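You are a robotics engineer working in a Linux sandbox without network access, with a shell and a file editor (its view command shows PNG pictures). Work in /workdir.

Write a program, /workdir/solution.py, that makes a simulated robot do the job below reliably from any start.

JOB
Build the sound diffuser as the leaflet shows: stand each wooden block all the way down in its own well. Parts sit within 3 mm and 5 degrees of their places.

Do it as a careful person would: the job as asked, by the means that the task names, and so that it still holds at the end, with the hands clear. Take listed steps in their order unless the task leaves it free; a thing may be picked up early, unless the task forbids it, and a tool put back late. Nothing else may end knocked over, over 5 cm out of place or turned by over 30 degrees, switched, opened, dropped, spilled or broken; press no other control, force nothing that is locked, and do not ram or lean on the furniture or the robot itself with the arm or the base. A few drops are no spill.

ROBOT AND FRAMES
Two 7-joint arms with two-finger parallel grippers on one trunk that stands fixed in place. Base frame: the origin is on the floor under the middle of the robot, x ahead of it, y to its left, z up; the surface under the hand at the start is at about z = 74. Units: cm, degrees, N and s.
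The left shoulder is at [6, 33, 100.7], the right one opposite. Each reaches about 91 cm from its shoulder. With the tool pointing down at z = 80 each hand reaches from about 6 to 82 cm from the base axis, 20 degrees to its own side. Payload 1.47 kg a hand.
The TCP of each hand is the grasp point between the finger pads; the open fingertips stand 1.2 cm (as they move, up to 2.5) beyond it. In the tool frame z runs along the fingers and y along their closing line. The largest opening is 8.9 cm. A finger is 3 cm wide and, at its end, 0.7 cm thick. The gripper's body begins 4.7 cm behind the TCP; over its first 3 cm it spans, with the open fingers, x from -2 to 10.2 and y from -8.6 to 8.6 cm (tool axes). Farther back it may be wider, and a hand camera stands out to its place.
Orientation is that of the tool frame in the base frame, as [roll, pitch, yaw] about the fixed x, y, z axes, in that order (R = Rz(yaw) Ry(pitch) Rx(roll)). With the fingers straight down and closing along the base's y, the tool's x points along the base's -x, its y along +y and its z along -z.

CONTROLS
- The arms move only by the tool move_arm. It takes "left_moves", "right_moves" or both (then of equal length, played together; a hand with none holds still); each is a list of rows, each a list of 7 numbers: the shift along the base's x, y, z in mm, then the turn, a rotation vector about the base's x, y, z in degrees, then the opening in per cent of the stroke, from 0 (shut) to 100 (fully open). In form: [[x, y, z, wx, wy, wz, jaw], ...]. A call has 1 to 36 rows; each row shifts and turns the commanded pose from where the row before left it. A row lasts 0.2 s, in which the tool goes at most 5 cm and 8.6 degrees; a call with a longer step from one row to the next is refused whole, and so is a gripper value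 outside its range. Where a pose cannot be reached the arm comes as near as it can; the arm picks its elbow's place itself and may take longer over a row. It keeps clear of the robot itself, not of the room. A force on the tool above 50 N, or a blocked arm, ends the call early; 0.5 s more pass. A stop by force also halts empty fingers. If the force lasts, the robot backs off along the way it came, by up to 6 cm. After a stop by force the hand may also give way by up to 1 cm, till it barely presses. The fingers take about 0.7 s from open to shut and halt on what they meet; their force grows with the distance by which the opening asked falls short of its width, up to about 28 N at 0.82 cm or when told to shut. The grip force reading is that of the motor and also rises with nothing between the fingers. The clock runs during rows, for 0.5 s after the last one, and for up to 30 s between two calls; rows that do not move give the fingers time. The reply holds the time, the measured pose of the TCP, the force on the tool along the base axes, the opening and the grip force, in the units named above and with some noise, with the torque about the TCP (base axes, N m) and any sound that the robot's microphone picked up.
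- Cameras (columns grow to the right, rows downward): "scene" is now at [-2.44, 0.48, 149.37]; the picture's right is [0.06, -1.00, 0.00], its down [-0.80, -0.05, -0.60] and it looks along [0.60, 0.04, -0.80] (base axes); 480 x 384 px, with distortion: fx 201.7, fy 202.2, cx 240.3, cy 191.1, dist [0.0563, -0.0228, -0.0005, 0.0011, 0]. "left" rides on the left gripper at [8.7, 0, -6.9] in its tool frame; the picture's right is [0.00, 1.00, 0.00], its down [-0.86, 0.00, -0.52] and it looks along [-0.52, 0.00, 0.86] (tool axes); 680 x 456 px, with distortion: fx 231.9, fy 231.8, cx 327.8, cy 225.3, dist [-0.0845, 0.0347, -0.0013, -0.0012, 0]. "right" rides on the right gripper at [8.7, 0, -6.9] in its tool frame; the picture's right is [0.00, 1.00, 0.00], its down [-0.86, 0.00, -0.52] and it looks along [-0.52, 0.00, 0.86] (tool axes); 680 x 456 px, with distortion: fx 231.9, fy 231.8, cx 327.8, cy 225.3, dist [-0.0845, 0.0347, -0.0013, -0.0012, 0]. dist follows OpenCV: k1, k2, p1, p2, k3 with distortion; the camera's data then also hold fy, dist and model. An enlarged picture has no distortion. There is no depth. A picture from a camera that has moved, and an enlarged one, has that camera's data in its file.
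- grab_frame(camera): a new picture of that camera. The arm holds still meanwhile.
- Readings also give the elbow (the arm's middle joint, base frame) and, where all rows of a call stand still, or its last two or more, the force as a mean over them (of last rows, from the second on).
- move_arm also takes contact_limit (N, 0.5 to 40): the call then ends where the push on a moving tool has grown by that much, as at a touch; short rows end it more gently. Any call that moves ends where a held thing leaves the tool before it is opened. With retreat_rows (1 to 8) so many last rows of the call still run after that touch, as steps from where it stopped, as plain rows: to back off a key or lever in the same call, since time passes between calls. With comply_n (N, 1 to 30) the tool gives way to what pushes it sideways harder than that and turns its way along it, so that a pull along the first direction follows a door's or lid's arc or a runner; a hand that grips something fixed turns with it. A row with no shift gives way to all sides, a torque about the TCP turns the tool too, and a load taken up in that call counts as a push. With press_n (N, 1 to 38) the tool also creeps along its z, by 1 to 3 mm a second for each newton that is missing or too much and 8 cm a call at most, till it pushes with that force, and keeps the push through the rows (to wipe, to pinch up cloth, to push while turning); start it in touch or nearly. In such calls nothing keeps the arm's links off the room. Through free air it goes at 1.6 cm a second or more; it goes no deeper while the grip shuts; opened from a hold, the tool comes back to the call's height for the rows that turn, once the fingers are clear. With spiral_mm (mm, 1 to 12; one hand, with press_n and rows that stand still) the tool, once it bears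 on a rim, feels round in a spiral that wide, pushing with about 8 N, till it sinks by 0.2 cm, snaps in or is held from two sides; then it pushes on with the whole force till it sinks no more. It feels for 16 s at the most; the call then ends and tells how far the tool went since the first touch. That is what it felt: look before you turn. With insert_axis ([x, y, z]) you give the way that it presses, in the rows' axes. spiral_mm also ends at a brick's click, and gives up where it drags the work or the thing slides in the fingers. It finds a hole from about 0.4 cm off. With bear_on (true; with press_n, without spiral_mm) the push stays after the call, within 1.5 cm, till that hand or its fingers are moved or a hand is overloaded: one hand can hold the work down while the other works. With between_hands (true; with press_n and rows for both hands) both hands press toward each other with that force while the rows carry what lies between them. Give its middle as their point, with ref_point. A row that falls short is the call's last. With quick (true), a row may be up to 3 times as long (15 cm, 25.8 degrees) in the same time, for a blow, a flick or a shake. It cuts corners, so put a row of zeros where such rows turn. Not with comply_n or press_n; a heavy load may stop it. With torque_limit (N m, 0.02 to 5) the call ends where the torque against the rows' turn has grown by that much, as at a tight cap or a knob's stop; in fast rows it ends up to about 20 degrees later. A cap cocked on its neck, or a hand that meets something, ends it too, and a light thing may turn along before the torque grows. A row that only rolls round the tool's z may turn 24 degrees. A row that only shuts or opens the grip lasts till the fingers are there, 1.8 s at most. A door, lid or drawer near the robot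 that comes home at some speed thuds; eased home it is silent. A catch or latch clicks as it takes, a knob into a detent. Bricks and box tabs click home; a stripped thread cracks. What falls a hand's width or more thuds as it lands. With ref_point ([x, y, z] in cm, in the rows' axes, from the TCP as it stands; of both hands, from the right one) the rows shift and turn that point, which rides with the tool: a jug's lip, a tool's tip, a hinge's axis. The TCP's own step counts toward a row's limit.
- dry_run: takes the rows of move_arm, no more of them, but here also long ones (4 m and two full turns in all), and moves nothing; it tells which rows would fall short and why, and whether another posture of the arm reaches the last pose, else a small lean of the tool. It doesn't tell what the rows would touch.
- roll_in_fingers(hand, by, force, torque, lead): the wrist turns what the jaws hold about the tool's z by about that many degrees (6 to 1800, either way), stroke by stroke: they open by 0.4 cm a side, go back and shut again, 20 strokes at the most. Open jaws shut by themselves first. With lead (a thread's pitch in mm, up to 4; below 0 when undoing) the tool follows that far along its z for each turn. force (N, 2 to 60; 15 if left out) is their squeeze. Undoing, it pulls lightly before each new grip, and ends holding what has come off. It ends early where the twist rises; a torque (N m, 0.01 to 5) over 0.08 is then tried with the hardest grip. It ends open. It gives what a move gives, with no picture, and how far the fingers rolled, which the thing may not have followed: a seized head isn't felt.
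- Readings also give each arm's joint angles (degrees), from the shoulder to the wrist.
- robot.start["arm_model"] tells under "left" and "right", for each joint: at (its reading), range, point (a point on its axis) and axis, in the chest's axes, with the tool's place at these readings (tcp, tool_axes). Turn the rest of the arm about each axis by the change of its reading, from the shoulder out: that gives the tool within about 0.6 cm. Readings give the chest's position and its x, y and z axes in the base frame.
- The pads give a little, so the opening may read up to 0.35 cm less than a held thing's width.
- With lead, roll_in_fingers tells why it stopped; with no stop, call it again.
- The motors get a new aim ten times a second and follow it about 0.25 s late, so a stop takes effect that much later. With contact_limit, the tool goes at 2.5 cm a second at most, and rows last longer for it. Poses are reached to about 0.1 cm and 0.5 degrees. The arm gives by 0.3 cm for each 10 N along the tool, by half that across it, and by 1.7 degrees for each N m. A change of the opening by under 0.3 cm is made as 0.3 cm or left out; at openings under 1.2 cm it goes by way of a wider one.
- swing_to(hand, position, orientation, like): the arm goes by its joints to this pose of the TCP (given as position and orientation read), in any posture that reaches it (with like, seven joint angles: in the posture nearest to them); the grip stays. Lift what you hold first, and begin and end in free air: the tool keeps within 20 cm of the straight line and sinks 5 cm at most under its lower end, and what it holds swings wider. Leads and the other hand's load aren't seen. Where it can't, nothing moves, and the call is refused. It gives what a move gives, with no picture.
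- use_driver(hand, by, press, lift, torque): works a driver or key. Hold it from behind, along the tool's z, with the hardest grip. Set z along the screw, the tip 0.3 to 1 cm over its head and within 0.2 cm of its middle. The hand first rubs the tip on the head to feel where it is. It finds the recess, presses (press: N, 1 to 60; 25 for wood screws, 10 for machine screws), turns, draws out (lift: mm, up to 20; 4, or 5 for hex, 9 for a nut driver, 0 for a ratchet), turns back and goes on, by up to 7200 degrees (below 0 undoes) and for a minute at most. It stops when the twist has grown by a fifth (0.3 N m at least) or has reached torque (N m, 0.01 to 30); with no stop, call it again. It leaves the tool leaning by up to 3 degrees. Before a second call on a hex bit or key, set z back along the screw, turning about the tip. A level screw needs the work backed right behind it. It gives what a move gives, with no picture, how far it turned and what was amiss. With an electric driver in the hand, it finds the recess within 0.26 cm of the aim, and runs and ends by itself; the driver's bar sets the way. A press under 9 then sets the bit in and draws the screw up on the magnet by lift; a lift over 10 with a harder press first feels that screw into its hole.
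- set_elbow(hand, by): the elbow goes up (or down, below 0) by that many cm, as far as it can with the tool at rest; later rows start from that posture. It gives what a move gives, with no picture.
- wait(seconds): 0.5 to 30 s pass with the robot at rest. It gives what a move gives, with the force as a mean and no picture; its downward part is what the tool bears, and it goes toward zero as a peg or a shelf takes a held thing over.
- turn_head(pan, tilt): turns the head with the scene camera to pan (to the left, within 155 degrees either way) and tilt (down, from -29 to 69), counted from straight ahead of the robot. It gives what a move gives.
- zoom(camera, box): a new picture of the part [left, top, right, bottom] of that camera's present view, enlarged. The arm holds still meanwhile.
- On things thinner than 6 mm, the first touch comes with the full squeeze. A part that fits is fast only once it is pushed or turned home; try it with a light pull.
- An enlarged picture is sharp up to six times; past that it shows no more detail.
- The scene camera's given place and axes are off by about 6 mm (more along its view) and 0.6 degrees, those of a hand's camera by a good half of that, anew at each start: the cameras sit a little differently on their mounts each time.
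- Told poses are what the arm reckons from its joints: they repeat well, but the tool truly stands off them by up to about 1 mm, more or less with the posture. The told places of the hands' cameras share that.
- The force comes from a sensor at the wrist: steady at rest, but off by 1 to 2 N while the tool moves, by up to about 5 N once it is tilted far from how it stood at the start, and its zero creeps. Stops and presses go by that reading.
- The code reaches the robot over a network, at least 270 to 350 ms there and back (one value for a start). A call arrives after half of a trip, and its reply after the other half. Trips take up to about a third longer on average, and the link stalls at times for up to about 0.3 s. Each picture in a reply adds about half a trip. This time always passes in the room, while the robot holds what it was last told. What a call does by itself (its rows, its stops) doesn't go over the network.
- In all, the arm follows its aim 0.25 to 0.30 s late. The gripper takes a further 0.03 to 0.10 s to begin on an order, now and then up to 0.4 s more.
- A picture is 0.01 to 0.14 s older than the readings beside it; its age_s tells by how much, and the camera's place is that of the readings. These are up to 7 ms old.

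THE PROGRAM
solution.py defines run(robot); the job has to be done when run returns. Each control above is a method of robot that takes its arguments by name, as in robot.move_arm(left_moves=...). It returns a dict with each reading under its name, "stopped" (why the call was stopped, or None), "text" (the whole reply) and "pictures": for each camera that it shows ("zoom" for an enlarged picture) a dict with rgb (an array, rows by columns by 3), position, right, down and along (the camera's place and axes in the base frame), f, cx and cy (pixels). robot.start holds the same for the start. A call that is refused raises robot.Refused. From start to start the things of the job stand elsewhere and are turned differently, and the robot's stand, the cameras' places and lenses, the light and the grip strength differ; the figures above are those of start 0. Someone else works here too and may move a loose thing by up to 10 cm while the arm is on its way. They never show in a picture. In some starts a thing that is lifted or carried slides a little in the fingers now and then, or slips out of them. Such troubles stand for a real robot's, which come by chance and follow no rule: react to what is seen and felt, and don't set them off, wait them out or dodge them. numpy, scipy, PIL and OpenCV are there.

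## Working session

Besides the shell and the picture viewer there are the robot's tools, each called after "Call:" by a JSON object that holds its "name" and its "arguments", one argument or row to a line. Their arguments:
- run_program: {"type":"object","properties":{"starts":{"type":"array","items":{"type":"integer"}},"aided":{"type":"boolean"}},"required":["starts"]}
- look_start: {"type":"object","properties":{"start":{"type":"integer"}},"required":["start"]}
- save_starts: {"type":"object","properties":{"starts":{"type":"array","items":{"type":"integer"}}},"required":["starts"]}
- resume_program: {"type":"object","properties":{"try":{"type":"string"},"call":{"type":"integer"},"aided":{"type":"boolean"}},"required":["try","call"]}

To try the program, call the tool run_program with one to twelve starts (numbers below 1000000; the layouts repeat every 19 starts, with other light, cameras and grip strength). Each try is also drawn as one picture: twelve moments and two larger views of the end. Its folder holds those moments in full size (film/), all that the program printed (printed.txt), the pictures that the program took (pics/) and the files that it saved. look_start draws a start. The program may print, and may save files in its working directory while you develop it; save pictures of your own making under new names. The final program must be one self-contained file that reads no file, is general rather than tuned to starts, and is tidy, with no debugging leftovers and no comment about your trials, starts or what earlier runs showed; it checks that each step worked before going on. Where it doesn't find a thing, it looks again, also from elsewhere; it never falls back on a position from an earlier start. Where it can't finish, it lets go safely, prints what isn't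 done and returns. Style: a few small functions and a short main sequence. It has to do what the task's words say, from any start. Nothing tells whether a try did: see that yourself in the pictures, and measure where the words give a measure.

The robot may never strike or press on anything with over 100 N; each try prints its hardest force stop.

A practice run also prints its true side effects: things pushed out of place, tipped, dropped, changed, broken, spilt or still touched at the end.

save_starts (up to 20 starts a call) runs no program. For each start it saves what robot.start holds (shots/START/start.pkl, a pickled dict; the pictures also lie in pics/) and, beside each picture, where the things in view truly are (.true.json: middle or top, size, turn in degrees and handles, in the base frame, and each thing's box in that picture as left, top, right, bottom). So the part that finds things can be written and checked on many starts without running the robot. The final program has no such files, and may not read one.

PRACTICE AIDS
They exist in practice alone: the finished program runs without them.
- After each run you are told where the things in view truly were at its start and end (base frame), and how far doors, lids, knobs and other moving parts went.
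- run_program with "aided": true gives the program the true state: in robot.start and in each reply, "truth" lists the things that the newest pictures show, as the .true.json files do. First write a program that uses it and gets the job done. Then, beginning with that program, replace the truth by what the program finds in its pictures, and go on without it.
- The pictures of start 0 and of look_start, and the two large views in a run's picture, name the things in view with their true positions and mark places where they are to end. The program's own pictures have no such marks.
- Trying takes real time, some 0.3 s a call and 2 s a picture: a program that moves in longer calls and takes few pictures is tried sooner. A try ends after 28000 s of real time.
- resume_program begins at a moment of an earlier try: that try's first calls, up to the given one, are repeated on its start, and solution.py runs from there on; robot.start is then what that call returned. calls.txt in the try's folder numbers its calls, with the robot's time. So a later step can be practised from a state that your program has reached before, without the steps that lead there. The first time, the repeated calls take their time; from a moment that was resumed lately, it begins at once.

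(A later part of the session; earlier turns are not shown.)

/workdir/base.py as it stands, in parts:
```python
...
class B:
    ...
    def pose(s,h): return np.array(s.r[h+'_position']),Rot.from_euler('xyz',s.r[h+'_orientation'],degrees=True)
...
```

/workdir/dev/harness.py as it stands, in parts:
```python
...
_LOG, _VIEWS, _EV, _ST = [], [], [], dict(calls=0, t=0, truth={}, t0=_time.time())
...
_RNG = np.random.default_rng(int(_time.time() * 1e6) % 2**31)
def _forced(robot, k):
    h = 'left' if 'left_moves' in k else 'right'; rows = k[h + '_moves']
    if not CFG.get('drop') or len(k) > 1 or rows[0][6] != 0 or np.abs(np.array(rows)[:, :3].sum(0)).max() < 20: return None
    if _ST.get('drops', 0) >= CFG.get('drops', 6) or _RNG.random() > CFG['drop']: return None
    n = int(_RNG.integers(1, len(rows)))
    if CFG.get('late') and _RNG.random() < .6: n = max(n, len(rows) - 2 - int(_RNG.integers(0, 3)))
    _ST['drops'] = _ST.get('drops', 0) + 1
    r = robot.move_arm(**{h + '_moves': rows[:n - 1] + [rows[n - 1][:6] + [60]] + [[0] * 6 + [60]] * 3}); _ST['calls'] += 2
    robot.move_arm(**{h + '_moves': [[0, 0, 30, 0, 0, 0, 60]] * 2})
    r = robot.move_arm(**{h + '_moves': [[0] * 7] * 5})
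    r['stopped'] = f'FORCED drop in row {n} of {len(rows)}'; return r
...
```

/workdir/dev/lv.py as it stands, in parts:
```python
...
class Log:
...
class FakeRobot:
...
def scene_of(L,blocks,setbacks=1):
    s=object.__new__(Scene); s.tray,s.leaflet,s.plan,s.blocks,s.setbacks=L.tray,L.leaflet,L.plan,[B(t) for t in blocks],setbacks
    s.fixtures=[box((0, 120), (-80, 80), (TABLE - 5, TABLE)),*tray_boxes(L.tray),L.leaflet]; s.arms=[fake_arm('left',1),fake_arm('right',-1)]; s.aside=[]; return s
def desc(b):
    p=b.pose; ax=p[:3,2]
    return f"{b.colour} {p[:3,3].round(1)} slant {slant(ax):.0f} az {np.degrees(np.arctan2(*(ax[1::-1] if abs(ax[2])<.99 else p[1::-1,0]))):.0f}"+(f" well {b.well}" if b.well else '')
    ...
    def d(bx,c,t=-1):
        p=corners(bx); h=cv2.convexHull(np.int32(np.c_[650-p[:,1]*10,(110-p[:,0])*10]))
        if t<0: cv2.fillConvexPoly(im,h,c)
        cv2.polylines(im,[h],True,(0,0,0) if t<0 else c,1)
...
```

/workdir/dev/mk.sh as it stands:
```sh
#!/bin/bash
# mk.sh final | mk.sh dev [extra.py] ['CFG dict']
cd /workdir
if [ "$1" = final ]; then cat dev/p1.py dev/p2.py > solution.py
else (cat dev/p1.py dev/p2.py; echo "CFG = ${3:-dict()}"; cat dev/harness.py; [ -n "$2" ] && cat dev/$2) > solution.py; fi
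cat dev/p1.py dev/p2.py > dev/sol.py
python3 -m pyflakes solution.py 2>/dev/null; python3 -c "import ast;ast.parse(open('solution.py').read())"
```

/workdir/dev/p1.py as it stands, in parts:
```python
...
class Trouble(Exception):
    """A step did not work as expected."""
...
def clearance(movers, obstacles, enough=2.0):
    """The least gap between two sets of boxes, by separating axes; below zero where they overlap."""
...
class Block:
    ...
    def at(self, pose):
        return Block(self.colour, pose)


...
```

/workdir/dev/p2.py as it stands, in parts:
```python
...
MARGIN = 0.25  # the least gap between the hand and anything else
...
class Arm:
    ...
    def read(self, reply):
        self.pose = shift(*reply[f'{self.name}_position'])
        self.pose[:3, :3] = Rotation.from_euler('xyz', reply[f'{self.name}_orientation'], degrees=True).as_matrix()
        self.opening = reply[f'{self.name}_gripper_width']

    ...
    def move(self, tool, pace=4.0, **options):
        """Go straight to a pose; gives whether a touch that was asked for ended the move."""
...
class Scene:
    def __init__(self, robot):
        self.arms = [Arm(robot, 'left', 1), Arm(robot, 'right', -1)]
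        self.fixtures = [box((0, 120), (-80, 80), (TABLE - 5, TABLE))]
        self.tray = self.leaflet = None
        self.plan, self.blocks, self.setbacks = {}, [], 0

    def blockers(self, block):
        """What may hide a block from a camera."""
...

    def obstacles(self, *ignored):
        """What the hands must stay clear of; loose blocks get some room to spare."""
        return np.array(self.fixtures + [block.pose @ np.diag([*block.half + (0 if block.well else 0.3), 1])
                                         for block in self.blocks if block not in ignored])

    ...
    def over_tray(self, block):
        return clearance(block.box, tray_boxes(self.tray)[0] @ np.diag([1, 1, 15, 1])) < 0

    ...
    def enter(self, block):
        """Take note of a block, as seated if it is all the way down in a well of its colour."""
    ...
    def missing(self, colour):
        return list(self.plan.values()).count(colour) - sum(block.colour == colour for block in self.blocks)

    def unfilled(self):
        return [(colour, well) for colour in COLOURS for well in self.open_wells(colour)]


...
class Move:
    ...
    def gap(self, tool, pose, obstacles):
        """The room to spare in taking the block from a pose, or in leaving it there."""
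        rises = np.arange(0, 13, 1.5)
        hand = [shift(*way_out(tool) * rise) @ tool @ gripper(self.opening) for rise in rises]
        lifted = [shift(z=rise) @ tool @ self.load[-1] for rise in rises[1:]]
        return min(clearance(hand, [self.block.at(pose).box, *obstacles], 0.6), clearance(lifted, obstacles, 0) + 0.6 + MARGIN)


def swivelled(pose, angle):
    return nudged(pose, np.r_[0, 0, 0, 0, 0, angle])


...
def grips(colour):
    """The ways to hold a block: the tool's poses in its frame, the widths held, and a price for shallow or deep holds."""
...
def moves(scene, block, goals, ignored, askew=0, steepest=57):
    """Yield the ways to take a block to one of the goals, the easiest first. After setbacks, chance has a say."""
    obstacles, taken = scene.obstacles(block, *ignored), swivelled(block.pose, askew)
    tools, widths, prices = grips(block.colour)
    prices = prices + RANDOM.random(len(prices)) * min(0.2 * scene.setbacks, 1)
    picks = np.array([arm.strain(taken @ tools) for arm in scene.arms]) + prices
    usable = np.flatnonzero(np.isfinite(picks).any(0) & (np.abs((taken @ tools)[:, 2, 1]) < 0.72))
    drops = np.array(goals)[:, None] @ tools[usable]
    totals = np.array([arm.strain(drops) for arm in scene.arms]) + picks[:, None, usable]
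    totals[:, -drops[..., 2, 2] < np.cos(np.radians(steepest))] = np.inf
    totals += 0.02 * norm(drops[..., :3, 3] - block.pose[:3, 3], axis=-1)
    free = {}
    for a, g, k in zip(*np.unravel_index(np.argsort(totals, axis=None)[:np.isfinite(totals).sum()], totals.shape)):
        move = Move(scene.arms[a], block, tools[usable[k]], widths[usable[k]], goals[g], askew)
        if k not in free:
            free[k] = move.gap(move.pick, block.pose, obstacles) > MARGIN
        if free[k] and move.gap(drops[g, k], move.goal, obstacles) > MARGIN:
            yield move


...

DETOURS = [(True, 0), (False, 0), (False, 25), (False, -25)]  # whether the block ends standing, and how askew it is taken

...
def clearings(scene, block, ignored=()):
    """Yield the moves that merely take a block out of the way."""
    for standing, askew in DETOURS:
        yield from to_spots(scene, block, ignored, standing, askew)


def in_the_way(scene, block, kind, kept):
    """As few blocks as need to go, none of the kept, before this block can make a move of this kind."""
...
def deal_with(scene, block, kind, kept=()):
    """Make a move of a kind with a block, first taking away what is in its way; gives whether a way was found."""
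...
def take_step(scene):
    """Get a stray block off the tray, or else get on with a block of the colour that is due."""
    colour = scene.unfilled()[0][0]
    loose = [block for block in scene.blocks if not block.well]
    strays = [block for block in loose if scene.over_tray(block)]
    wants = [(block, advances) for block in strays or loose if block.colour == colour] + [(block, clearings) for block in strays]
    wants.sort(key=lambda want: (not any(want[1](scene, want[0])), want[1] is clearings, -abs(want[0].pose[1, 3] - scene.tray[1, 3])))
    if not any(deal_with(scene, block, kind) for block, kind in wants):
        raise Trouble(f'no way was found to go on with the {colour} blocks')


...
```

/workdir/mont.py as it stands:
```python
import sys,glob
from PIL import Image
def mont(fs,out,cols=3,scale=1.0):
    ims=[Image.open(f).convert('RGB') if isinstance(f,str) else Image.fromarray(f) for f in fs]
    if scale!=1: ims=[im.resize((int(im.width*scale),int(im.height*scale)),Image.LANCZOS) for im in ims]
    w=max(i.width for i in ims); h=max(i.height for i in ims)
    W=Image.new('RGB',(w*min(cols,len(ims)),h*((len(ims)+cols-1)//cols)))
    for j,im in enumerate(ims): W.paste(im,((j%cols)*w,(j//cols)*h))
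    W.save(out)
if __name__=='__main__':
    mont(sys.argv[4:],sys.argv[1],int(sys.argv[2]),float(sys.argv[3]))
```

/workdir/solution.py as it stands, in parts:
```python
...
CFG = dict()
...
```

```bash
cd /workdir; sed -i 's/(False, 25), (False, -25)/(False, 35), (False, -35)/' dev/p2.py; dev/mk.sh dev; cat > dev/t_plan.py <<'E'
from lv import *
import time,os
from multiprocessing import Pool
def sim(L,blocks,verbose=False):
    s=scene_of(L,blocks); log=[]
    def carry(scene,m):
        log.append(f"{m.block.colour[0]}{'*' if m.block.well else ''}{'~' if m.askew else ''}"); scene.blocks.remove(m.block); b=scene.enter(m.block.at(m.goal)); log[-1]+='W' if b.well else 's' if abs(m.goal[2,2])>.9 else 'l'
    sol.carry_out=carry; t=time.time(); r='ok'
    try:
        while s.unfilled() and not s.missing(s.unfilled()[0][0]) or any(not b.well and s.over_tray(b) for b in s.blocks):
            take_step(s)
            if len(log)>60: r='LOOP'; break
    except Trouble: r='STUCK'
    return r,len(log),round(time.time()-t),' '.join(log[:14]),s
def one(d):
    L=Log(d+'/log.pkl'); out=[]; seen=set()
    for i,e in enumerate(L.events):
        if e[0] not in('move','way'): continue
        s=scene_of(L,e[-1]); odd=[b for b in s.blocks if not b.well and s.over_tray(b)]
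        key=tuple(np.round(np.array([b.pose[:3,3] for b in odd])/2).ravel())
        if not odd or key in seen: continue
        seen.add(key); r=sim(L,e[-1]); out.append((d.split('/')[-1],i,*r[:4],[desc(b) for b in odd] if r[0]!='ok' else ''))
    return out
if __name__=='__main__':
    ds=[d for d in sorted(glob.glob('/workdir/runs/'+os.environ.get('RUN','01[24]')+'_*')) if os.path.exists(d+'/log.pkl') and not d.endswith('012_start34')]
    with Pool(2) as p: R=sum(p.map(one,ds,1),[])
    print(len(R),'states')
    for r in R:
        if r[2]!='ok' or '*' in r[5] or r[4]>15: print(*r)
E
time dev/py dev/t_lying.py; time dev/py dev/t_plan.py
```

```text
Counter({'direct': 767, 'blocked': 12, 'none': 4}) tmax 1.5
brown 76.0 -1.0 98 0.6 6.3 0.4 | brown 83.0 42.0 96 5.2 15.4 0.3 | brown 77.0 22.0 82 0.8 7.4 0.6 | brown 83.0 -45.0 82 13.1 19.2 0.3 | 14 states
012_start31 351 ok 2 2 t*s bs 
012_start31 599 ok 4 6 t*s bs ts os 
014_start51 394 STUCK 0 11  ['teal [59.7 -1.4 79.6] slant 52 az 93', 'orange [64.1 -3.3 78. ] slant 66 az -90']
real	1m19.445s
user	2m21.207s
sys	0m1.016s

real	0m25.975s
user	0m36.833s
sys	0m1.627s
```

```bash
cd /workdir; sed -i 's/^DETOURS = .*/DETOURS = [(True, 0)] + [(False, askew) for askew in (0, 20, -20, 40, -40)]  # whether it ends standing, how askew it is taken/' dev/p2.py; dev/mk.sh dev; cat > /tmp/a.py <<'E'
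from lv import *
L=Log('014_start51'); e=L.events[394]; s=scene_of(L,e[-1])
for b in [b for b in s.blocks if not b.well and s.over_tray(b)]:
    w=in_the_way(s,b,clearings,()); print(desc(b),[desc(x) for x in w])
    for o in w:
        print('    ',desc(o),any(clearings(s,o)),[desc(x) for x in in_the_way(s,o,clearings,(b,))], any(clearings(s,o,[x for x in s.blocks if x is not b])))
t=[b for b in s.blocks if b.colour=='teal' and not b.well][0]; print(t.pose)
for o in s.blocks:
    if o is not t and clearance(t.box,o.box)<1.5: print(desc(o),round(clearance(t.box,o.box),2))
E
dev/py /tmp/a.py
```

```text
teal [59.7 -1.4 79.6] slant 52 az 93 ['teal [56.1  2.  79.2] slant 0 az -0 well (2, 3)']
     teal [56.1  2.  79.2] slant 0 az -0 well (2, 3) False [] False
orange [64.1 -3.3 78. ] slant 66 az -90 ['teal [59.7 -1.4 79.6] slant 52 az 93']
     teal [59.7 -1.4 79.6] slant 52 az 93 False ['teal [56.1  2.  79.2] slant 0 az -0 well (2, 3)'] True
[[-0.98 -0.21 -0.05 59.68]
 [ 0.09 -0.61  0.79 -1.39]
 [-0.19  0.77  0.61 79.55]
 [ 0.    0.    0.    1.  ]]
white [56.1 -2.  76.7] slant 0 az -0 well (2, 4) -0.06
teal [56.1  2.  79.2] slant 0 az -0 well (2, 3) -0.57
brown [60.1  6.  80.4] slant 0 az -0 well (1, 2) 1.19
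orange [64.1 -3.3 78. ] slant 66 az -90 0.33
```

```bash
cd /workdir; python3 - <<'E'
p=open('dev/p2.py').read()
def rep(a,b,n=1):
    global p
    assert p.count(a)==n,(a,p.count(a)); p=p.replace(a,b)
rep('''    def obstacles(self, *ignored):
        """What the hands must stay clear of; loose blocks get some room to spare."""
        return np.array(self.fixtures + [block.pose @ np.diag([*block.half + (0 if block.well else 0.3), 1])''','''    def obstacles(self, *ignored, leeway=0):
        """What the hands must stay clear of; loose blocks get some room to spare."""
        return np.array(self.fixtures + [block.pose @ np.diag([*block.half + (0 if block.well else 0.3) - leeway, 1])''')
rep('''        self.plan, self.blocks, self.setbacks = {}, [], 0
''','''        self.plan, self.blocks, self.setbacks = {}, [], 0
        self.leeway = 0  # how far a hand may brush other blocks in taking one out of a heap
''')
rep('''    obstacles, taken = scene.obstacles(block, *ignored), swivelled(block.pose, askew)
    tools, widths, prices = grips(block.colour)
''','''    at_start, at_goal = (scene.obstacles(block, *ignored, leeway=leeway) for leeway in (scene.leeway, 0))
    taken, (tools, widths, prices) = swivelled(block.pose, askew), grips(block.colour)
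''')
rep("move.gap(move.pick, block.pose, obstacles) > MARGIN","move.gap(move.pick, block.pose, at_start) > MARGIN")
rep("move.gap(drops[g, k], move.goal, obstacles) > MARGIN","move.gap(drops[g, k], move.goal, at_goal) > MARGIN")
rep('''    wants.sort(key=lambda want: (not any(want[1](scene, want[0])), want[1] is clearings, -abs(want[0].pose[1, 3] - scene.tray[1, 3])))
    if not any(deal_with(scene, block, kind) for block, kind in wants):
        raise Trouble(f'no way was found to go on with the {colour} blocks')
''','''    for leeway in (0, 0.4, 0.8, 1.2):
        scene.leeway = leeway
        free = [(block, kind) for block, kind in wants if any(kind(scene, block))]
        if any(block in scene.blocks and deal_with(scene, block, kind) for block, kind in free + wants):
            return
    raise Trouble(f'no way was found to go on with the {colour} blocks')
''')
rep('''    loose = [block for block in scene.blocks if not block.well]
    strays''','''    loose = sorted((block for block in scene.blocks if not block.well), key=lambda block: -abs(block.pose[1, 3] - scene.tray[1, 3]))
    strays''')
open('dev/p2.py','w').write(p)
l=open('dev/lv.py').read().replace("s.aside=[]","s.leeway=0"); open('dev/lv.py','w').write(l)
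E
dev/mk.sh dev; time dev/py dev/t_plan.py; dev/py dev/t_lying.py
```

```text
14 states
012_start31 351 ok 2 3 t*s bs 
012_start31 599 ok 4 9 t*s bs ts os 
014_start51 394 ok 3 29 o~l b*s tl 
Counter({'direct': 773, 'blocked': 8, 'none': 2}) tmax 1.4
brown 83.0 42.0 96 5.2 15.4 0.4 | brown 83.0 -45.0 82 13.1 19.2 0.4 | 
real	0m45.968s
user	0m59.676s
sys	0m1.063s
```

```bash
cd /workdir; python3 - <<'E'
h=open('dev/harness.py').read()
h=h.replace("    n = int(_RNG.integers(1, len(rows)))\n","""    n = int(_RNG.integers(1, len(rows)))
    if CFG.get('tray'):
        if np.abs(np.array(rows)[:, :2].sum(0)).max() < 80 or sum(bool(b.well) for b in _ST['scene'].blocks) < CFG['tray']: return None
        n = max(1, len(rows) - 2 - int(_RNG.integers(0, 3)))
""")
open('dev/harness.py','w').write(h)
E
dev/mk.sh dev "" "dict(drop=0.4,drops=3,tray=9)"
```

```text
(no output)
```

Call:
{"name": "run_program", "arguments": {
  "starts": [54,55,56,57,58,59,60,61,62,63,64,65],
  "aided": true
}}

```text
start 54: the simulator could not run this start; take another

start 55: the program ran to its end; ended at 2062 s after 853 calls; force stops 0; side effects: none; picture: runs/017_start55/film.png
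truly, at the start (base frame, cm): white diffuser block middle [49.1, -40.0, 75.5], turned 110.0 degrees; white diffuser block middle [45.0, 12.0, 75.5], turned 5.0 degrees; white diffuser block middle [39.8, 25.8, 75.5], turned -90.0 degrees; white diffuser block middle [48.8, 34.9, 75.5], turned 172.0 degrees; white diffuser block middle [75.5, -14.3, 75.5], turned -38.0 degrees; orange diffuser block middle [61.8, -23.4, 76.7], turned -10.0 degrees; orange diffuser block middle [70.6, -36.2, 76.7], turned 41.0 degrees; orange diffuser block middle [62.3, -11.9, 76.7], turned 140.0 degrees; orange diffuser block middle [64.0, 46.4, 76.7], turned -139.0 degrees; orange diffuser block middle [52.7, 23.7, 76.7], turned 91.0 degrees; teal diffuser block middle [63.3, 36.4, 78.0], turned -148.0 degrees; teal diffuser block middle [71.2, -4.5, 78.0], turned 136.0 degrees; teal diffuser block middle [46.6, -15.7, 78.0], turned 86.0 degrees; teal diffuser block middle [63.3, 27.0, 78.0], turned 47.0 degrees; brown diffuser block middle [46.1, 1.8, 79.2], turned 66.0 degrees; brown diffuser block middle [56.8, 50.0, 79.2], turned 123.0 degrees
truly, at the end (base frame, cm): white diffuser block middle [56.0, -2.0, 76.7], turned 90.0 degrees; white diffuser block middle [64.0, 10.0, 76.7], turned -90.0 degrees; white diffuser block middle [56.0, 6.0, 76.7], turned -90.0 degrees; white diffuser block middle [52.0, 13.9, 76.7], turned 180.0 degrees; white diffuser block middle [60.0, 2.0, 76.7], turned -90.0 degrees; orange diffuser block middle [52.0, 1.9, 77.9], turned 0.0 degrees; orange diffuser block middle [64.0, -2.1, 77.9], turned 90.0 degrees; orange diffuser block middle [56.0, 10.0, 77.9], turned -180.0 degrees; orange diffuser block middle [60.0, 13.9, 77.9], turned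 180.0 degrees; orange diffuser block middle [64.0, 5.9, 77.9], turned 0.0 degrees; teal diffuser block middle [64.0, 14.0, 79.2], turned 91.0 degrees; teal diffuser block middle [56.0, 2.0, 79.2], turned 90.0 degrees; teal diffuser block middle [60.0, -2.0, 79.2], turned 90.0 degrees; teal diffuser block middle [52.0, 10.0, 79.2], turned 0.0 degrees; brown diffuser block middle [60.0, 5.9, 80.4], turned 90.0 degrees; brown diffuser block middle [56.0, 14.0, 80.4], turned 90.0 degrees
FORCED drop in row 4 of 8
FORCED drop in row 4 of 8
the teal block is not where it was
FORCED drop in row 9 of 12
no way was found to go on with the orange blocks
All blocks are seated.

start 56: the program did not end by itself; ended at 2977 s after 1174 calls; force stops 0; side effects: none; picture: runs/017_start56/film.png
truly, at the start (base frame, cm): white diffuser block middle [73.3, -23.8, 75.5], turned -177.0 degrees; white diffuser block middle [40.7, -4.5, 75.5], turned 141.0 degrees; white diffuser block middle [42.5, -16.0, 75.5], turned -158.0 degrees; white diffuser block middle [71.7, 13.3, 75.5], turned 97.0 degrees; white diffuser block middle [40.0, -34.9, 75.5], turned 179.0 degrees; orange diffuser block middle [54.5, -27.1, 76.7], turned -79.0 degrees; orange diffuser block middle [71.0, -9.5, 76.7], turned -2.0 degrees; orange diffuser block middle [62.1, -24.6, 76.7], turned -144.0 degrees; orange diffuser block middle [69.5, -16.4, 76.7], turned -147.0 degrees; orange diffuser block middle [70.4, 2.3, 76.7], turned -94.0 degrees; teal diffuser block middle [45.1, 25.2, 78.0], turned -170.0 degrees; teal diffuser block middle [47.1, -25.4, 78.0], turned 65.0 degrees; teal diffuser block middle [60.3, -41.4, 78.0], turned 81.0 degrees; teal diffuser block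 middle [71.3, 24.2, 78.0], turned 1.0 degrees; brown diffuser block middle [75.8, -33.6, 79.2], turned -2.0 degrees; brown diffuser block middle [59.9, 15.0, 79.2], turned -71.0 degrees
truly, at the end (base frame, cm): white diffuser block middle [60.0, -8.0, 76.7], turned 90.0 degrees; white diffuser block middle [52.0, 4.0, 76.7], turned 180.0 degrees; white diffuser block middle [56.0, -4.0, 76.7], turned -90.0 degrees; white diffuser block middle [64.0, 0.0, 76.7], turned 90.0 degrees; white diffuser block middle [56.0, -12.0, 76.7], turned 180.0 degrees; orange diffuser block middle [64.0, -12.0, 77.9], turned -90.0 degrees; orange diffuser block middle [56.0, 0.0, 77.9], turned 0.0 degrees; orange diffuser block middle [52.0, -8.0, 77.9], turned 180.0 degrees; orange diffuser block middle [64.0, -4.0, 77.9], turned 0.0 degrees; orange diffuser block middle [60.0, 4.0, 77.9], turned -90.0 degrees; teal diffuser block middle [52.0, 0.0, 79.2], turned 180.0 degrees; teal diffuser block middle [58.1, -8.1, 80.0], turned 86.0 degrees; teal diffuser block middle [60.0, -12.0, 79.2], turned 89.0 degrees; teal diffuser block middle [42.6, 3.7, 75.8], turned 97.0 degrees; brown diffuser block middle [75.8, -33.6, 79.2], turned -2.0 degrees; brown diffuser block middle [59.9, 15.0, 79.2], turned -71.0 degrees
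the fingers missed the white block
FORCED drop in row 4 of 8
FORCED drop in row 8 of 12
FORCED drop in row 5 of 7
no way was found to go on with the white blocks
no way was found to go on with the white blocks
no way was found to go on with the white blocks
no way was found to go on with the white blocks
no way was found to go on with the white blocks
no way was found to go on with the white blocks
no way was found to go on with the white blocks
no way was found to go on with the white blocks

start 57: the program ran to its end; ended at 1467 s after 614 calls; force stops 0; side effects: none; picture: runs/017_start57/film.png
truly, at the start (base frame, cm): white diffuser block middle [68.4, -15.2, 75.5], turned -91.0 degrees; white diffuser block middle [67.9, 42.1, 75.5], turned -99.0 degrees; white diffuser block middle [46.2, 34.1, 75.5], turned 143.0 degrees; white diffuser block middle [60.6, 51.3, 75.5], turned -55.0 degrees; white diffuser block middle [48.8, -23.8, 75.5], turned 114.0 degrees; orange diffuser block middle [42.1, -14.2, 76.7], turned -119.0 degrees; orange diffuser block middle [58.3, -33.5, 76.7], turned 31.0 degrees; orange diffuser block middle [67.6, -27.4, 76.7], turned -126.0 degrees; orange diffuser block middle [32.2, 33.9, 76.7], turned 177.0 degrees; orange diffuser block middle [52.8, 37.2, 76.7], turned -18.0 degrees; teal diffuser block middle [75.7, 29.7, 78.0], turned -164.0 degrees; teal diffuser block middle [37.8, -24.9, 78.0], turned 14.0 degrees; teal diffuser block middle [44.3, -7.6, 78.0], turned 142.0 degrees; teal diffuser block middle [43.7, 15.5, 78.0], turned 29.0 degrees; brown diffuser block middle [71.7, 18.4, 79.2], turned 68.0 degrees; brown diffuser block middle [59.4, 43.2, 79.2], turned -72.0 degrees
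truly, at the end (base frame, cm): 
the fingers missed the white block
FORCED drop in row 5 of 7
FORCED drop in row 17 of 19
FORCED drop in row 3 of 6
All blocks are seated.

start 58: the simulator could not run this start; take another

start 59: the simulator could not run this start; take another

start 60: the program did not end by itself; ended at 4868 s after 2004 calls; force stops 0; side effects: dif white2 is still touched; picture: runs/017_start60/film.png
truly, at the start (base frame, cm): white diffuser block middle [45.2, -20.6, 75.5], turned 105.0 degrees; white diffuser block middle [44.5, 16.1, 75.5], turned 134.0 degrees; white diffuser block middle [35.1, 18.9, 75.5], turned 4.0 degrees; white diffuser block middle [33.6, 31.8, 75.5], turned 104.0 degrees; white diffuser block middle [44.1, -11.8, 75.5], turned 8.0 degrees; orange diffuser block middle [64.3, -33.8, 76.7], turned 131.0 degrees; orange diffuser block middle [62.6, -43.0, 76.7], turned 39.0 degrees; orange diffuser block middle [37.7, -22.1, 76.7], turned -33.0 degrees; orange diffuser block middle [53.7, 29.7, 76.7], turned -60.0 degrees; orange diffuser block middle [56.1, 38.4, 76.7], turned -9.0 degrees; teal diffuser block middle [64.5, 23.5, 78.0], turned 51.0 degrees; teal diffuser block middle [76.7, -27.3, 78.0], turned 94.0 degrees; teal diffuser block middle [52.4, -16.2, 78.0], turned -30.0 degrees; teal diffuser block middle [38.7, -3.0, 78.0], turned 13.0 degrees; brown diffuser block middle [45.4, -36.0, 79.2], turned -178.0 degrees; brown diffuser block middle [74.3, 13.7, 79.2], turned -43.0 degrees
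truly, at the end (base frame, cm): white diffuser block middle [56.0, -7.0, 76.7], turned 89.0 degrees; white diffuser block middle [13.2, 14.8, 75.5], turned -136.0 degrees; white diffuser block middle [56.0, 1.0, 76.7], turned -90.0 degrees; white diffuser block middle [52.0, 8.9, 76.7], turned 90.0 degrees; white diffuser block middle [60.0, -3.0, 76.7], turned 0.0 degrees; orange diffuser block middle [52.0, -3.0, 77.9], turned 91.0 degrees; orange diffuser block middle [64.0, -7.0, 77.9], turned 90.0 degrees; orange diffuser block middle [48.0, 30.3, 76.7], turned -90.0 degrees; orange diffuser block middle [56.0, 4.9, 77.9], turned -180.0 degrees; orange diffuser block middle [60.0, 8.9, 77.9], turned 0.0 degrees; teal diffuser block middle [69.1, 4.9, 76.4], turned 180.0 degrees; teal diffuser block middle [60.0, -7.0, 79.2], turned 90.0 degrees; teal diffuser block middle [56.0, -3.0, 79.2], turned -90.0 degrees; teal diffuser block middle [52.0, 5.0, 79.2], turned 0.0 degrees; brown diffuser block middle [45.4, -36.0, 79.2], turned -178.0 degrees; brown diffuser block middle [38.0, 0.2, 79.2], turned -45.0 degrees
stopped in row 3 (right hand): the held thing left the tool; the commanded pose is now the measured one
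FORCED drop in row 6 of 8
the fingers missed the teal block
FORCED drop in row 8 of 11
FORCED drop in row 20 of 23
stopped in row 5 (right hand): the held thing left the tool; the commanded pose is now the measured one
the left hand fell short of its aim
the left hand fell short of its aim
stopped in row 12 (left hand): the held thing left the tool; the commanded pose is now the measured one
no way was found to go on with the white blocks
no way was found to go on with the white blocks
no way was found to go on with the white blocks
no way was found to go on with the white blocks
no way was found to go on with the white blocks
no way was found to go on with the white blocks
no way was found to go on with the white blocks
no way was found to go on with the white blocks
no way was found to go on with the white blocks
no way was found to go on with the white blocks
no way was found to go on with the white blocks
no way was found to go on with the white blocks
no way was found to go on with the white blocks
no way was found to go on with the white blocks
no way was found to go on with the white blocks

start 61: the program ran to its end; ended at 1066 s after 465 calls; force stops 0; side effects: none; picture: runs/017_start61/film.png
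truly, at the start (base frame, cm): white diffuser block middle [43.5, 3.9, 75.5], turned 37.0 degrees; white diffuser block middle [47.9, 38.6, 75.5], turned 112.0 degrees; white diffuser block middle [80.3, 29.4, 75.5], turned 154.0 degrees; white diffuser block middle [37.3, 50.9, 75.5], turned 147.0 degrees; white diffuser block middle [40.6, 14.8, 75.5], turned 66.0 degrees; orange diffuser block middle [52.0, -29.8, 76.7], turned 175.0 degrees; orange diffuser block middle [46.6, -18.2, 76.7], turned -177.0 degrees; orange diffuser block middle [75.5, 8.5, 76.7], turned 173.0 degrees; orange diffuser block middle [71.8, -0.9, 76.7], turned 166.0 degrees; orange diffuser block middle [75.5, 37.0, 76.7], turned 39.0 degrees; teal diffuser block middle [31.1, 23.0, 78.0], turned -76.0 degrees; teal diffuser block middle [56.5, -12.4, 78.0], turned 46.0 degrees; teal diffuser block middle [67.0, -14.0, 78.0], turned 172.0 degrees; teal diffuser block middle [77.3, 50.5, 78.0], turned -172.0 degrees; brown diffuser block middle [69.4, -27.7, 79.2], turned 47.0 degrees; brown diffuser block middle [53.6, 29.7, 79.2], turned 8.0 degrees
truly, at the end (base frame, cm): white diffuser block middle [56.0, 3.0, 76.7], turned 90.0 degrees; white diffuser block middle [64.0, 14.9, 76.7], turned 0.0 degrees; white diffuser block middle [60.0, 6.9, 76.7], turned 180.0 degrees; white diffuser block middle [52.1, 18.9, 76.7], turned 90.0 degrees; white diffuser block middle [56.0, 10.9, 76.7], turned 90.0 degrees; orange diffuser block middle [52.0, 7.0, 77.9], turned 180.0 degrees; orange diffuser block middle [64.0, 3.0, 77.9], turned 180.0 degrees; orange diffuser block middle [64.0, 10.9, 77.9], turned 180.0 degrees; orange diffuser block middle [56.0, 15.0, 77.9], turned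 -90.0 degrees; orange diffuser block middle [60.0, 19.0, 77.9], turned -90.0 degrees; teal diffuser block middle [31.1, 23.0, 78.0], turned -76.0 degrees; teal diffuser block middle [60.0, 3.0, 79.2], turned 90.0 degrees; teal diffuser block middle [39.5, -17.8, 78.0], turned 41.0 degrees; teal diffuser block middle [64.0, 18.9, 79.2], turned 180.0 degrees; brown diffuser block middle [69.4, -27.7, 79.2], turned 47.0 degrees; brown diffuser block middle [53.6, 29.7, 79.2], turned 8.0 degrees
the fingers missed the orange block
FORCED drop in row 5 of 7
FORCED drop in row 19 of 23
the right hand fell short of its aim
the right hand fell short of its aim
the right hand fell short of its aim
the right hand fell short of its aim
the right hand fell short of its aim
the right hand fell short of its aim
the right hand fell short of its aim
the right hand fell short of its aim
the right hand fell short of its aim
the right hand fell short of its aim
the right hand fell short of its aim
the right hand fell short of its aim
the right hand fell short of its aim
the right hand fell short of its aim
the right hand fell short of its aim
the right hand fell short of its aim
the right hand fell short of its aim
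the right hand fell short of its aim
the right hand fell short of its aim
the right hand fell short of its aim
the right hand fell short of its aim
the right hand fell short of its aim
the right hand fell short of its aim
the right hand fell short of its aim
the right hand fell short of its aim
the right hand fell short of its aim
the right hand fell short of its aim
the right hand fell short of its aim
Not done: [('teal', (2, 3)), ('teal', (3, 1)), ('brown', (0, 3)), ('brown', (1, 2)), ('brown', (2, 0)), ('brown', (3, 4))]

start 62: the program ran to its end; ended at 1505 s after 670 calls; force stops 0; side effects: none; picture: runs/017_start62/film.png
truly, at the start (base frame, cm): white diffuser block middle [70.8, -18.7, 75.5], turned -164.0 degrees; white diffuser block middle [63.9, 7.4, 75.5], turned 169.0 degrees; white diffuser block middle [70.3, -12.3, 75.5], turned 44.0 degrees; white diffuser block middle [45.0, 11.6, 75.5], turned 56.0 degrees; white diffuser block middle [73.5, -31.5, 75.5], turned -177.0 degrees; orange diffuser block middle [38.8, -37.3, 76.7], turned -163.0 degrees; orange diffuser block middle [68.8, -45.2, 76.7], turned 59.0 degrees; orange diffuser block middle [55.9, -34.7, 76.7], turned 8.0 degrees; orange diffuser block middle [49.8, 23.1, 76.7], turned -137.0 degrees; orange diffuser block middle [74.4, 28.1, 76.7], turned 3.0 degrees; teal diffuser block middle [70.1, 1.3, 78.0], turned 56.0 degrees; teal diffuser block middle [42.9, -5.7, 78.0], turned -116.0 degrees; teal diffuser block middle [64.2, -31.1, 78.0], turned -25.0 degrees; teal diffuser block middle [56.4, 8.8, 78.0], turned -173.0 degrees; brown diffuser block middle [77.2, -50.0, 79.2], turned -55.0 degrees; brown diffuser block middle [61.6, 31.4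, 79.2], turned 154.0 degrees
truly, at the end (base frame, cm): white diffuser block middle [60.0, -13.0, 76.7], turned -90.0 degrees; white diffuser block middle [56.0, -9.0, 76.7], turned 180.0 degrees; white diffuser block middle [64.0, -5.0, 76.7], turned 0.0 degrees; white diffuser block middle [52.0, -1.0, 76.7], turned 0.0 degrees; white diffuser block middle [56.0, -17.0, 76.7], turned 180.0 degrees; orange diffuser block middle [52.0, -13.1, 77.9], turned -180.0 degrees; orange diffuser block middle [64.0, -17.0, 77.9], turned 90.0 degrees; orange diffuser block middle [64.0, -9.0, 77.9], turned 0.0 degrees; orange diffuser block middle [60.0, -1.0, 77.9], turned 90.0 degrees; orange diffuser block middle [56.0, -5.0, 77.9], turned 90.0 degrees; teal diffuser block middle [70.1, 1.3, 78.0], turned 56.0 degrees; teal diffuser block middle [34.5, 3.2, 78.0], turned -132.0 degrees; teal diffuser block middle [60.0, -17.0, 79.2], turned 0.0 degrees; teal diffuser block middle [38.1, 19.9, 78.0], turned -135.0 degrees; brown diffuser block middle [77.2, -50.0, 79.2], turned -55.0 degrees; brown diffuser block middle [61.6, 31.4, 79.2], turned 154.0 degrees
stopped in row 5 (left hand): the held thing left the tool; the commanded pose is now the measured one
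FORCED drop in row 7 of 9
the fingers missed the orange block
the fingers missed the orange block
FORCED drop in row 12 of 14
FORCED drop in row 4 of 6
the left hand fell short of its aim
the left hand fell short of its aim
the left hand fell short of its aim
the left hand fell short of its aim
the left hand fell short of its aim
the left hand fell short of its aim
the left hand fell short of its aim
the left hand fell short of its aim
the left hand fell short of its aim
the left hand fell short of its aim
the left hand fell short of its aim
the left hand fell short of its aim
the left hand fell short of its aim
the left hand fell short of its aim
the left hand fell short of its aim
the left hand fell short of its aim
the left hand fell short of its aim
the left hand fell short of its aim
the left hand fell short of its aim
the left hand fell short of its aim
the left hand fell short of its aim
the left hand fell short of its aim
the left hand fell short of its aim
the left hand fell short of its aim
the left hand fell short of its aim
Not done: [('teal', (0, 0)), ('teal', (2, 3)), ('teal', (3, 1)), ('brown', (0, 3)), ('brown', (1, 2)), ('brown', (2, 0)), ('brown', (3, 4))]

start 63: the simulator could not run this start; take another

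start 64: the program ran to its end; ended at 1714 s after 733 calls; force stops 0; side effects: none; picture: runs/017_start64/film.png
truly, at the start (base frame, cm): white diffuser block middle [40.6, -37.0, 75.5], turned -131.0 degrees; white diffuser block middle [41.4, 2.2, 75.5], turned -41.0 degrees; white diffuser block middle [60.8, 31.0, 75.5], turned 142.0 degrees; white diffuser block middle [59.6, 17.5, 75.5], turned 161.0 degrees; white diffuser block middle [75.8, -9.4, 75.5], turned 13.0 degrees; orange diffuser block middle [51.7, -37.8, 76.7], turned 38.0 degrees; orange diffuser block middle [69.4, -25.5, 76.7], turned -110.0 degrees; orange diffuser block middle [57.7, -24.8, 76.7], turned -84.0 degrees; orange diffuser block middle [44.3, -11.3, 76.7], turned 21.0 degrees; orange diffuser block middle [48.8, 34.7, 76.7], turned -17.0 degrees; teal diffuser block middle [71.4, 0.9, 78.0], turned 86.0 degrees; teal diffuser block middle [76.5, -29.7, 78.0], turned -10.0 degrees; teal diffuser block middle [47.6, -26.1, 78.0], turned -116.0 degrees; teal diffuser block middle [72.2, 15.0, 78.0], turned -143.0 degrees; brown diffuser block middle [80.0, -36.6, 79.2], turned -175.0 degrees; brown diffuser block middle [46.1, 23.2, 79.2], turned 40.0 degrees
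truly, at the end (base frame, cm): white diffuser block middle [56.0, -12.0, 76.7], turned -90.0 degrees; white diffuser block middle [56.0, -4.1, 76.7], turned 0.0 degrees; white diffuser block middle [52.0, 4.0, 76.7], turned -180.0 degrees; white diffuser block middle [64.0, -0.1, 76.7], turned -180.0 degrees; white diffuser block middle [60.0, -8.0, 76.7], turned 0.0 degrees; orange diffuser block middle [64.0, -4.0, 77.9], turned 180.0 degrees; orange diffuser block middle [64.0, -12.0, 77.9], turned -90.0 degrees; orange diffuser block middle [52.0, -8.0, 77.9], turned -90.0 degrees; orange diffuser block middle [56.0, 0.0, 77.9], turned 91.0 degrees; orange diffuser block middle [60.0, 4.0, 77.9], turned 1.0 degrees; teal diffuser block middle [52.0, 0.0, 79.2], turned 0.0 degrees; teal diffuser block middle [60.0, -12.0, 79.2], turned 0.0 degrees; teal diffuser block middle [56.0, -8.0, 79.2], turned 180.0 degrees; teal diffuser block middle [64.0, 3.9, 79.2], turned -90.0 degrees; brown diffuser block middle [64.0, -8.0, 80.4], turned 0.0 degrees; brown diffuser block middle [60.0, -4.0, 80.4], turned 0.0 degrees
stopped in row 7 (right hand): the held thing left the tool; the commanded pose is now the measured one
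stopped in row 5 (right hand): the held thing left the tool; the commanded pose is now the measured one
FORCED drop in row 3 of 7
FORCED drop in row 7 of 11
FORCED drop in row 20 of 22
All blocks are seated.

start 65: the program ran to its end; ended at 1397 s after 587 calls; force stops 0; side effects: none; picture: runs/017_start65/film.png
truly, at the start (base frame, cm): white diffuser block middle [70.6, -9.4, 75.5], turned -49.0 degrees; white diffuser block middle [52.8, 38.8, 75.5], turned 121.0 degrees; white diffuser block middle [59.7, 43.3, 75.5], turned -13.0 degrees; white diffuser block middle [38.5, 13.5, 75.5], turned 34.0 degrees; white diffuser block middle [46.4, -4.9, 75.5], turned 133.0 degrees; orange diffuser block middle [69.4, -31.6, 76.7], turned -179.0 degrees; orange diffuser block middle [62.3, -16.2, 76.7], turned -15.0 degrees; orange diffuser block middle [52.8, -12.4, 76.7], turned -160.0 degrees; orange diffuser block middle [39.4, 3.4, 76.7], turned 43.0 degrees; orange diffuser block middle [55.9, 29.9, 76.7], turned 27.0 degrees; teal diffuser block middle [64.1, 57.9, 78.0], turned 178.0 degrees; teal diffuser block middle [52.9, -27.5, 78.0], turned 133.0 degrees; teal diffuser block middle [60.1, -26.0, 78.0], turned 108.0 degrees; teal diffuser block middle [75.8, 38.7, 78.0], turned -129.0 degrees; brown diffuser block middle [61.5, -3.5, 79.2], turned 151.0 degrees; brown diffuser block middle [65.8, 24.4, 79.2], turned 86.0 degrees
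truly, at the end (base frame, cm): white diffuser block middle [56.0, 3.0, 76.7], turned -90.0 degrees; white diffuser block middle [56.0, 11.0, 76.7], turned 90.0 degrees; white diffuser block middle [52.0, 18.9, 76.7], turned 0.0 degrees; white diffuser block middle [64.0, 14.9, 76.7], turned 0.0 degrees; white diffuser block middle [60.0, 6.9, 76.7], turned 90.0 degrees; orange diffuser block middle [52.0, 7.0, 77.9], turned 180.0 degrees; orange diffuser block middle [64.0, 3.0, 77.9], turned 90.0 degrees; orange diffuser block middle [60.0, 18.9, 77.9], turned -90.0 degrees; orange diffuser block middle [64.0, 11.0, 77.9], turned 180.0 degrees; orange diffuser block middle [56.0, 15.0, 77.9], turned -90.0 degrees; teal diffuser block middle [52.0, 14.9, 79.2], turned 180.0 degrees; teal diffuser block middle [56.0, 7.0, 79.2], turned 90.0 degrees; teal diffuser block middle [60.0, 3.0, 79.2], turned 180.0 degrees; teal diffuser block middle [64.0, 19.0, 79.2], turned 0.0 degrees; brown diffuser block middle [52.0, 3.0, 80.4], turned 90.0 degrees; brown diffuser block middle [64.0, 7.0, 80.4], turned -180.0 degrees
FORCED drop in row 7 of 9
FORCED drop in row 8 of 10
FORCED drop in row 21 of 23
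All blocks are seated.
```

```bash
cd /workdir
for s in 56 60 61 62; do tail -1 runs/017_start$s/out.txt | cut -c1-150; done; grep -n -m1 -B12 "fell short" runs/017_start61/out.txt | cut -c1-200 | tail -13;  grep -m3 "fell short" runs/017_start61/out.txt | cut -c1-100; echo;  grep -m1 -B5 "fell short" runs/017_start62/out.txt | cut -c1-200
```

```text
[1150 t2914 r2727] survey done 0.4 17 seated 11 5.0s
[1980 t4807 r4418] TROUBLE in take_step no way was found to go on with the white blocks
[465 t1066 r793] END 6 unfilled; setbacks 30 moves 19 cpu 57
[670 t1505 r1693] END 7 unfilled; setbacks 30 moves 22 cpu 123
168-[417 t987 r746]   hold True 0.82 15 [ 0.14 -0.04 -0.45] v 103 togo [-0.14 -0.07 -8.33  0.1  -0.65  0.23] err [0.08 0.14 0.03]
169-[419 t993 r751]   mv right [59.83, 2.99, 84.75] [-179.9, -0.7, -0.4] F [0.0, 0.1, 0.4] w 3.6 q [ 16  44  25  78 -20  62  45] 
170-[420 t996 r753]   mv right [59.88, 2.97, 83.1] [-179.8, -0.5, 0.2] F [0.4, -0.2, 1.3] w 3.6 q [ 16  45  25  78 -20  60  44] stopped in row 13 (right hand): the force on the tool changed by as much
171-[421 t1000 r756]   mv right [59.93, 3.01, 83.09] [-179.6, -0.5, 0.3] F [0.0, -1.1, 9.4] w 3.6 q [ 16  45  25  78 -20  60  44] 
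172-[424 t1004 r759]   still_there True teal [60.07  3.06 79.2 ] slant 0 yaw 0 well (1, 4) 0.8 0.78 [-0.02  0.05  0.15] err [0.07 0.06 0.  ] v 104 1
173-[425 t1004 r760] MOVE 19 right teal [59.13 -7.81 75.8 ] slant 90 yaw -134 -> [ 38.06 -20.    78.  ] slant 0 tilts 36 54 grip [-0.   -1.84 -0.87]  0.1s
174-[430 t1018 r766]   mv right [58.39, -7.31, 77.69] [-179.8, 36.0, -43.4] F [0.3, -0.1, 1.1] w 5.0 q [-2 53 26 78 11 71 55] 
175-[431 t1019 r768]   pre 0.9 [-0.04 -0.    0.03] v 105 err [0.09 0.09 0.  ]
176-[435 t1030 r775]   mv right [38.84, -20.01, 87.73] [-166.3, -47.5, 30.3] F [0.0, 0.5, 1.0] w 0.0 q [-110   39  127  161  124   -4 -150] FORCED drop in row 19 of 23
177-[435 t1030 r775] TROUBLE in set_down FORCED drop in row 19 of 23
178-[437 t1034 r777] TROUBLE in carry_out FORCED drop in row 19 of 23
179-[437 t1034 r777] TROUBLE in take_step FORCED drop in row 19 of 23
180:[438 t1037 r779] TROUBLE in survey the right hand fell short of its aim
[438 t1037 r779] TROUBLE in survey the right hand fell short of its aim
[439 t1038 r780] TROUBLE in survey the right hand fell short of its aim
[440 t1039 r780] TROUBLE in survey the right hand fell short of its aim

[592 t1382 r1017]   hold True 0.83 15 [-0.17  0.02  0.18] v 162 togo [ 0.05 -0.13 -8.96  0.23  0.31 -0.22] err [-0.    0.13 -0.04]
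[594 t1389 r1022]   mv left [36.37, 21.62, 79.29] [-179.4, -53.8, -45.7] F [1.0, -0.1, 0.2] w 3.6 q [  22   -8  -17  172  130   40 -167] 
[595 t1392 r1025]   mv left [36.41, 21.58, 77.62] [180.0, -53.9, -45.3] F [0.9, 0.1, 0.3] w 3.6 q [  21   -2  -18  171  132   45 -170] stopped in row 12 (left hand): the force on the tool changed by a
[598 t1397 r1028]   still_there True teal [38.06 20.   78.  ] slant 0 yaw -45 0.8 0.89 [ 0.06 -0.01 -0.04] err [-0.04  0.1   0.  ] v 163 1
[599 t1397 r1029]   dry: left hand would fall short: row 7, 8 (row 7: joint 1, 6 at its end (1 is at the shoulder); short by 12.1 cm and 19.0 degrees; another posture of the arm reaches the last pose)
[600 t1402 r1031] TROUBLE in first_workable the left hand fell short of its aim
```

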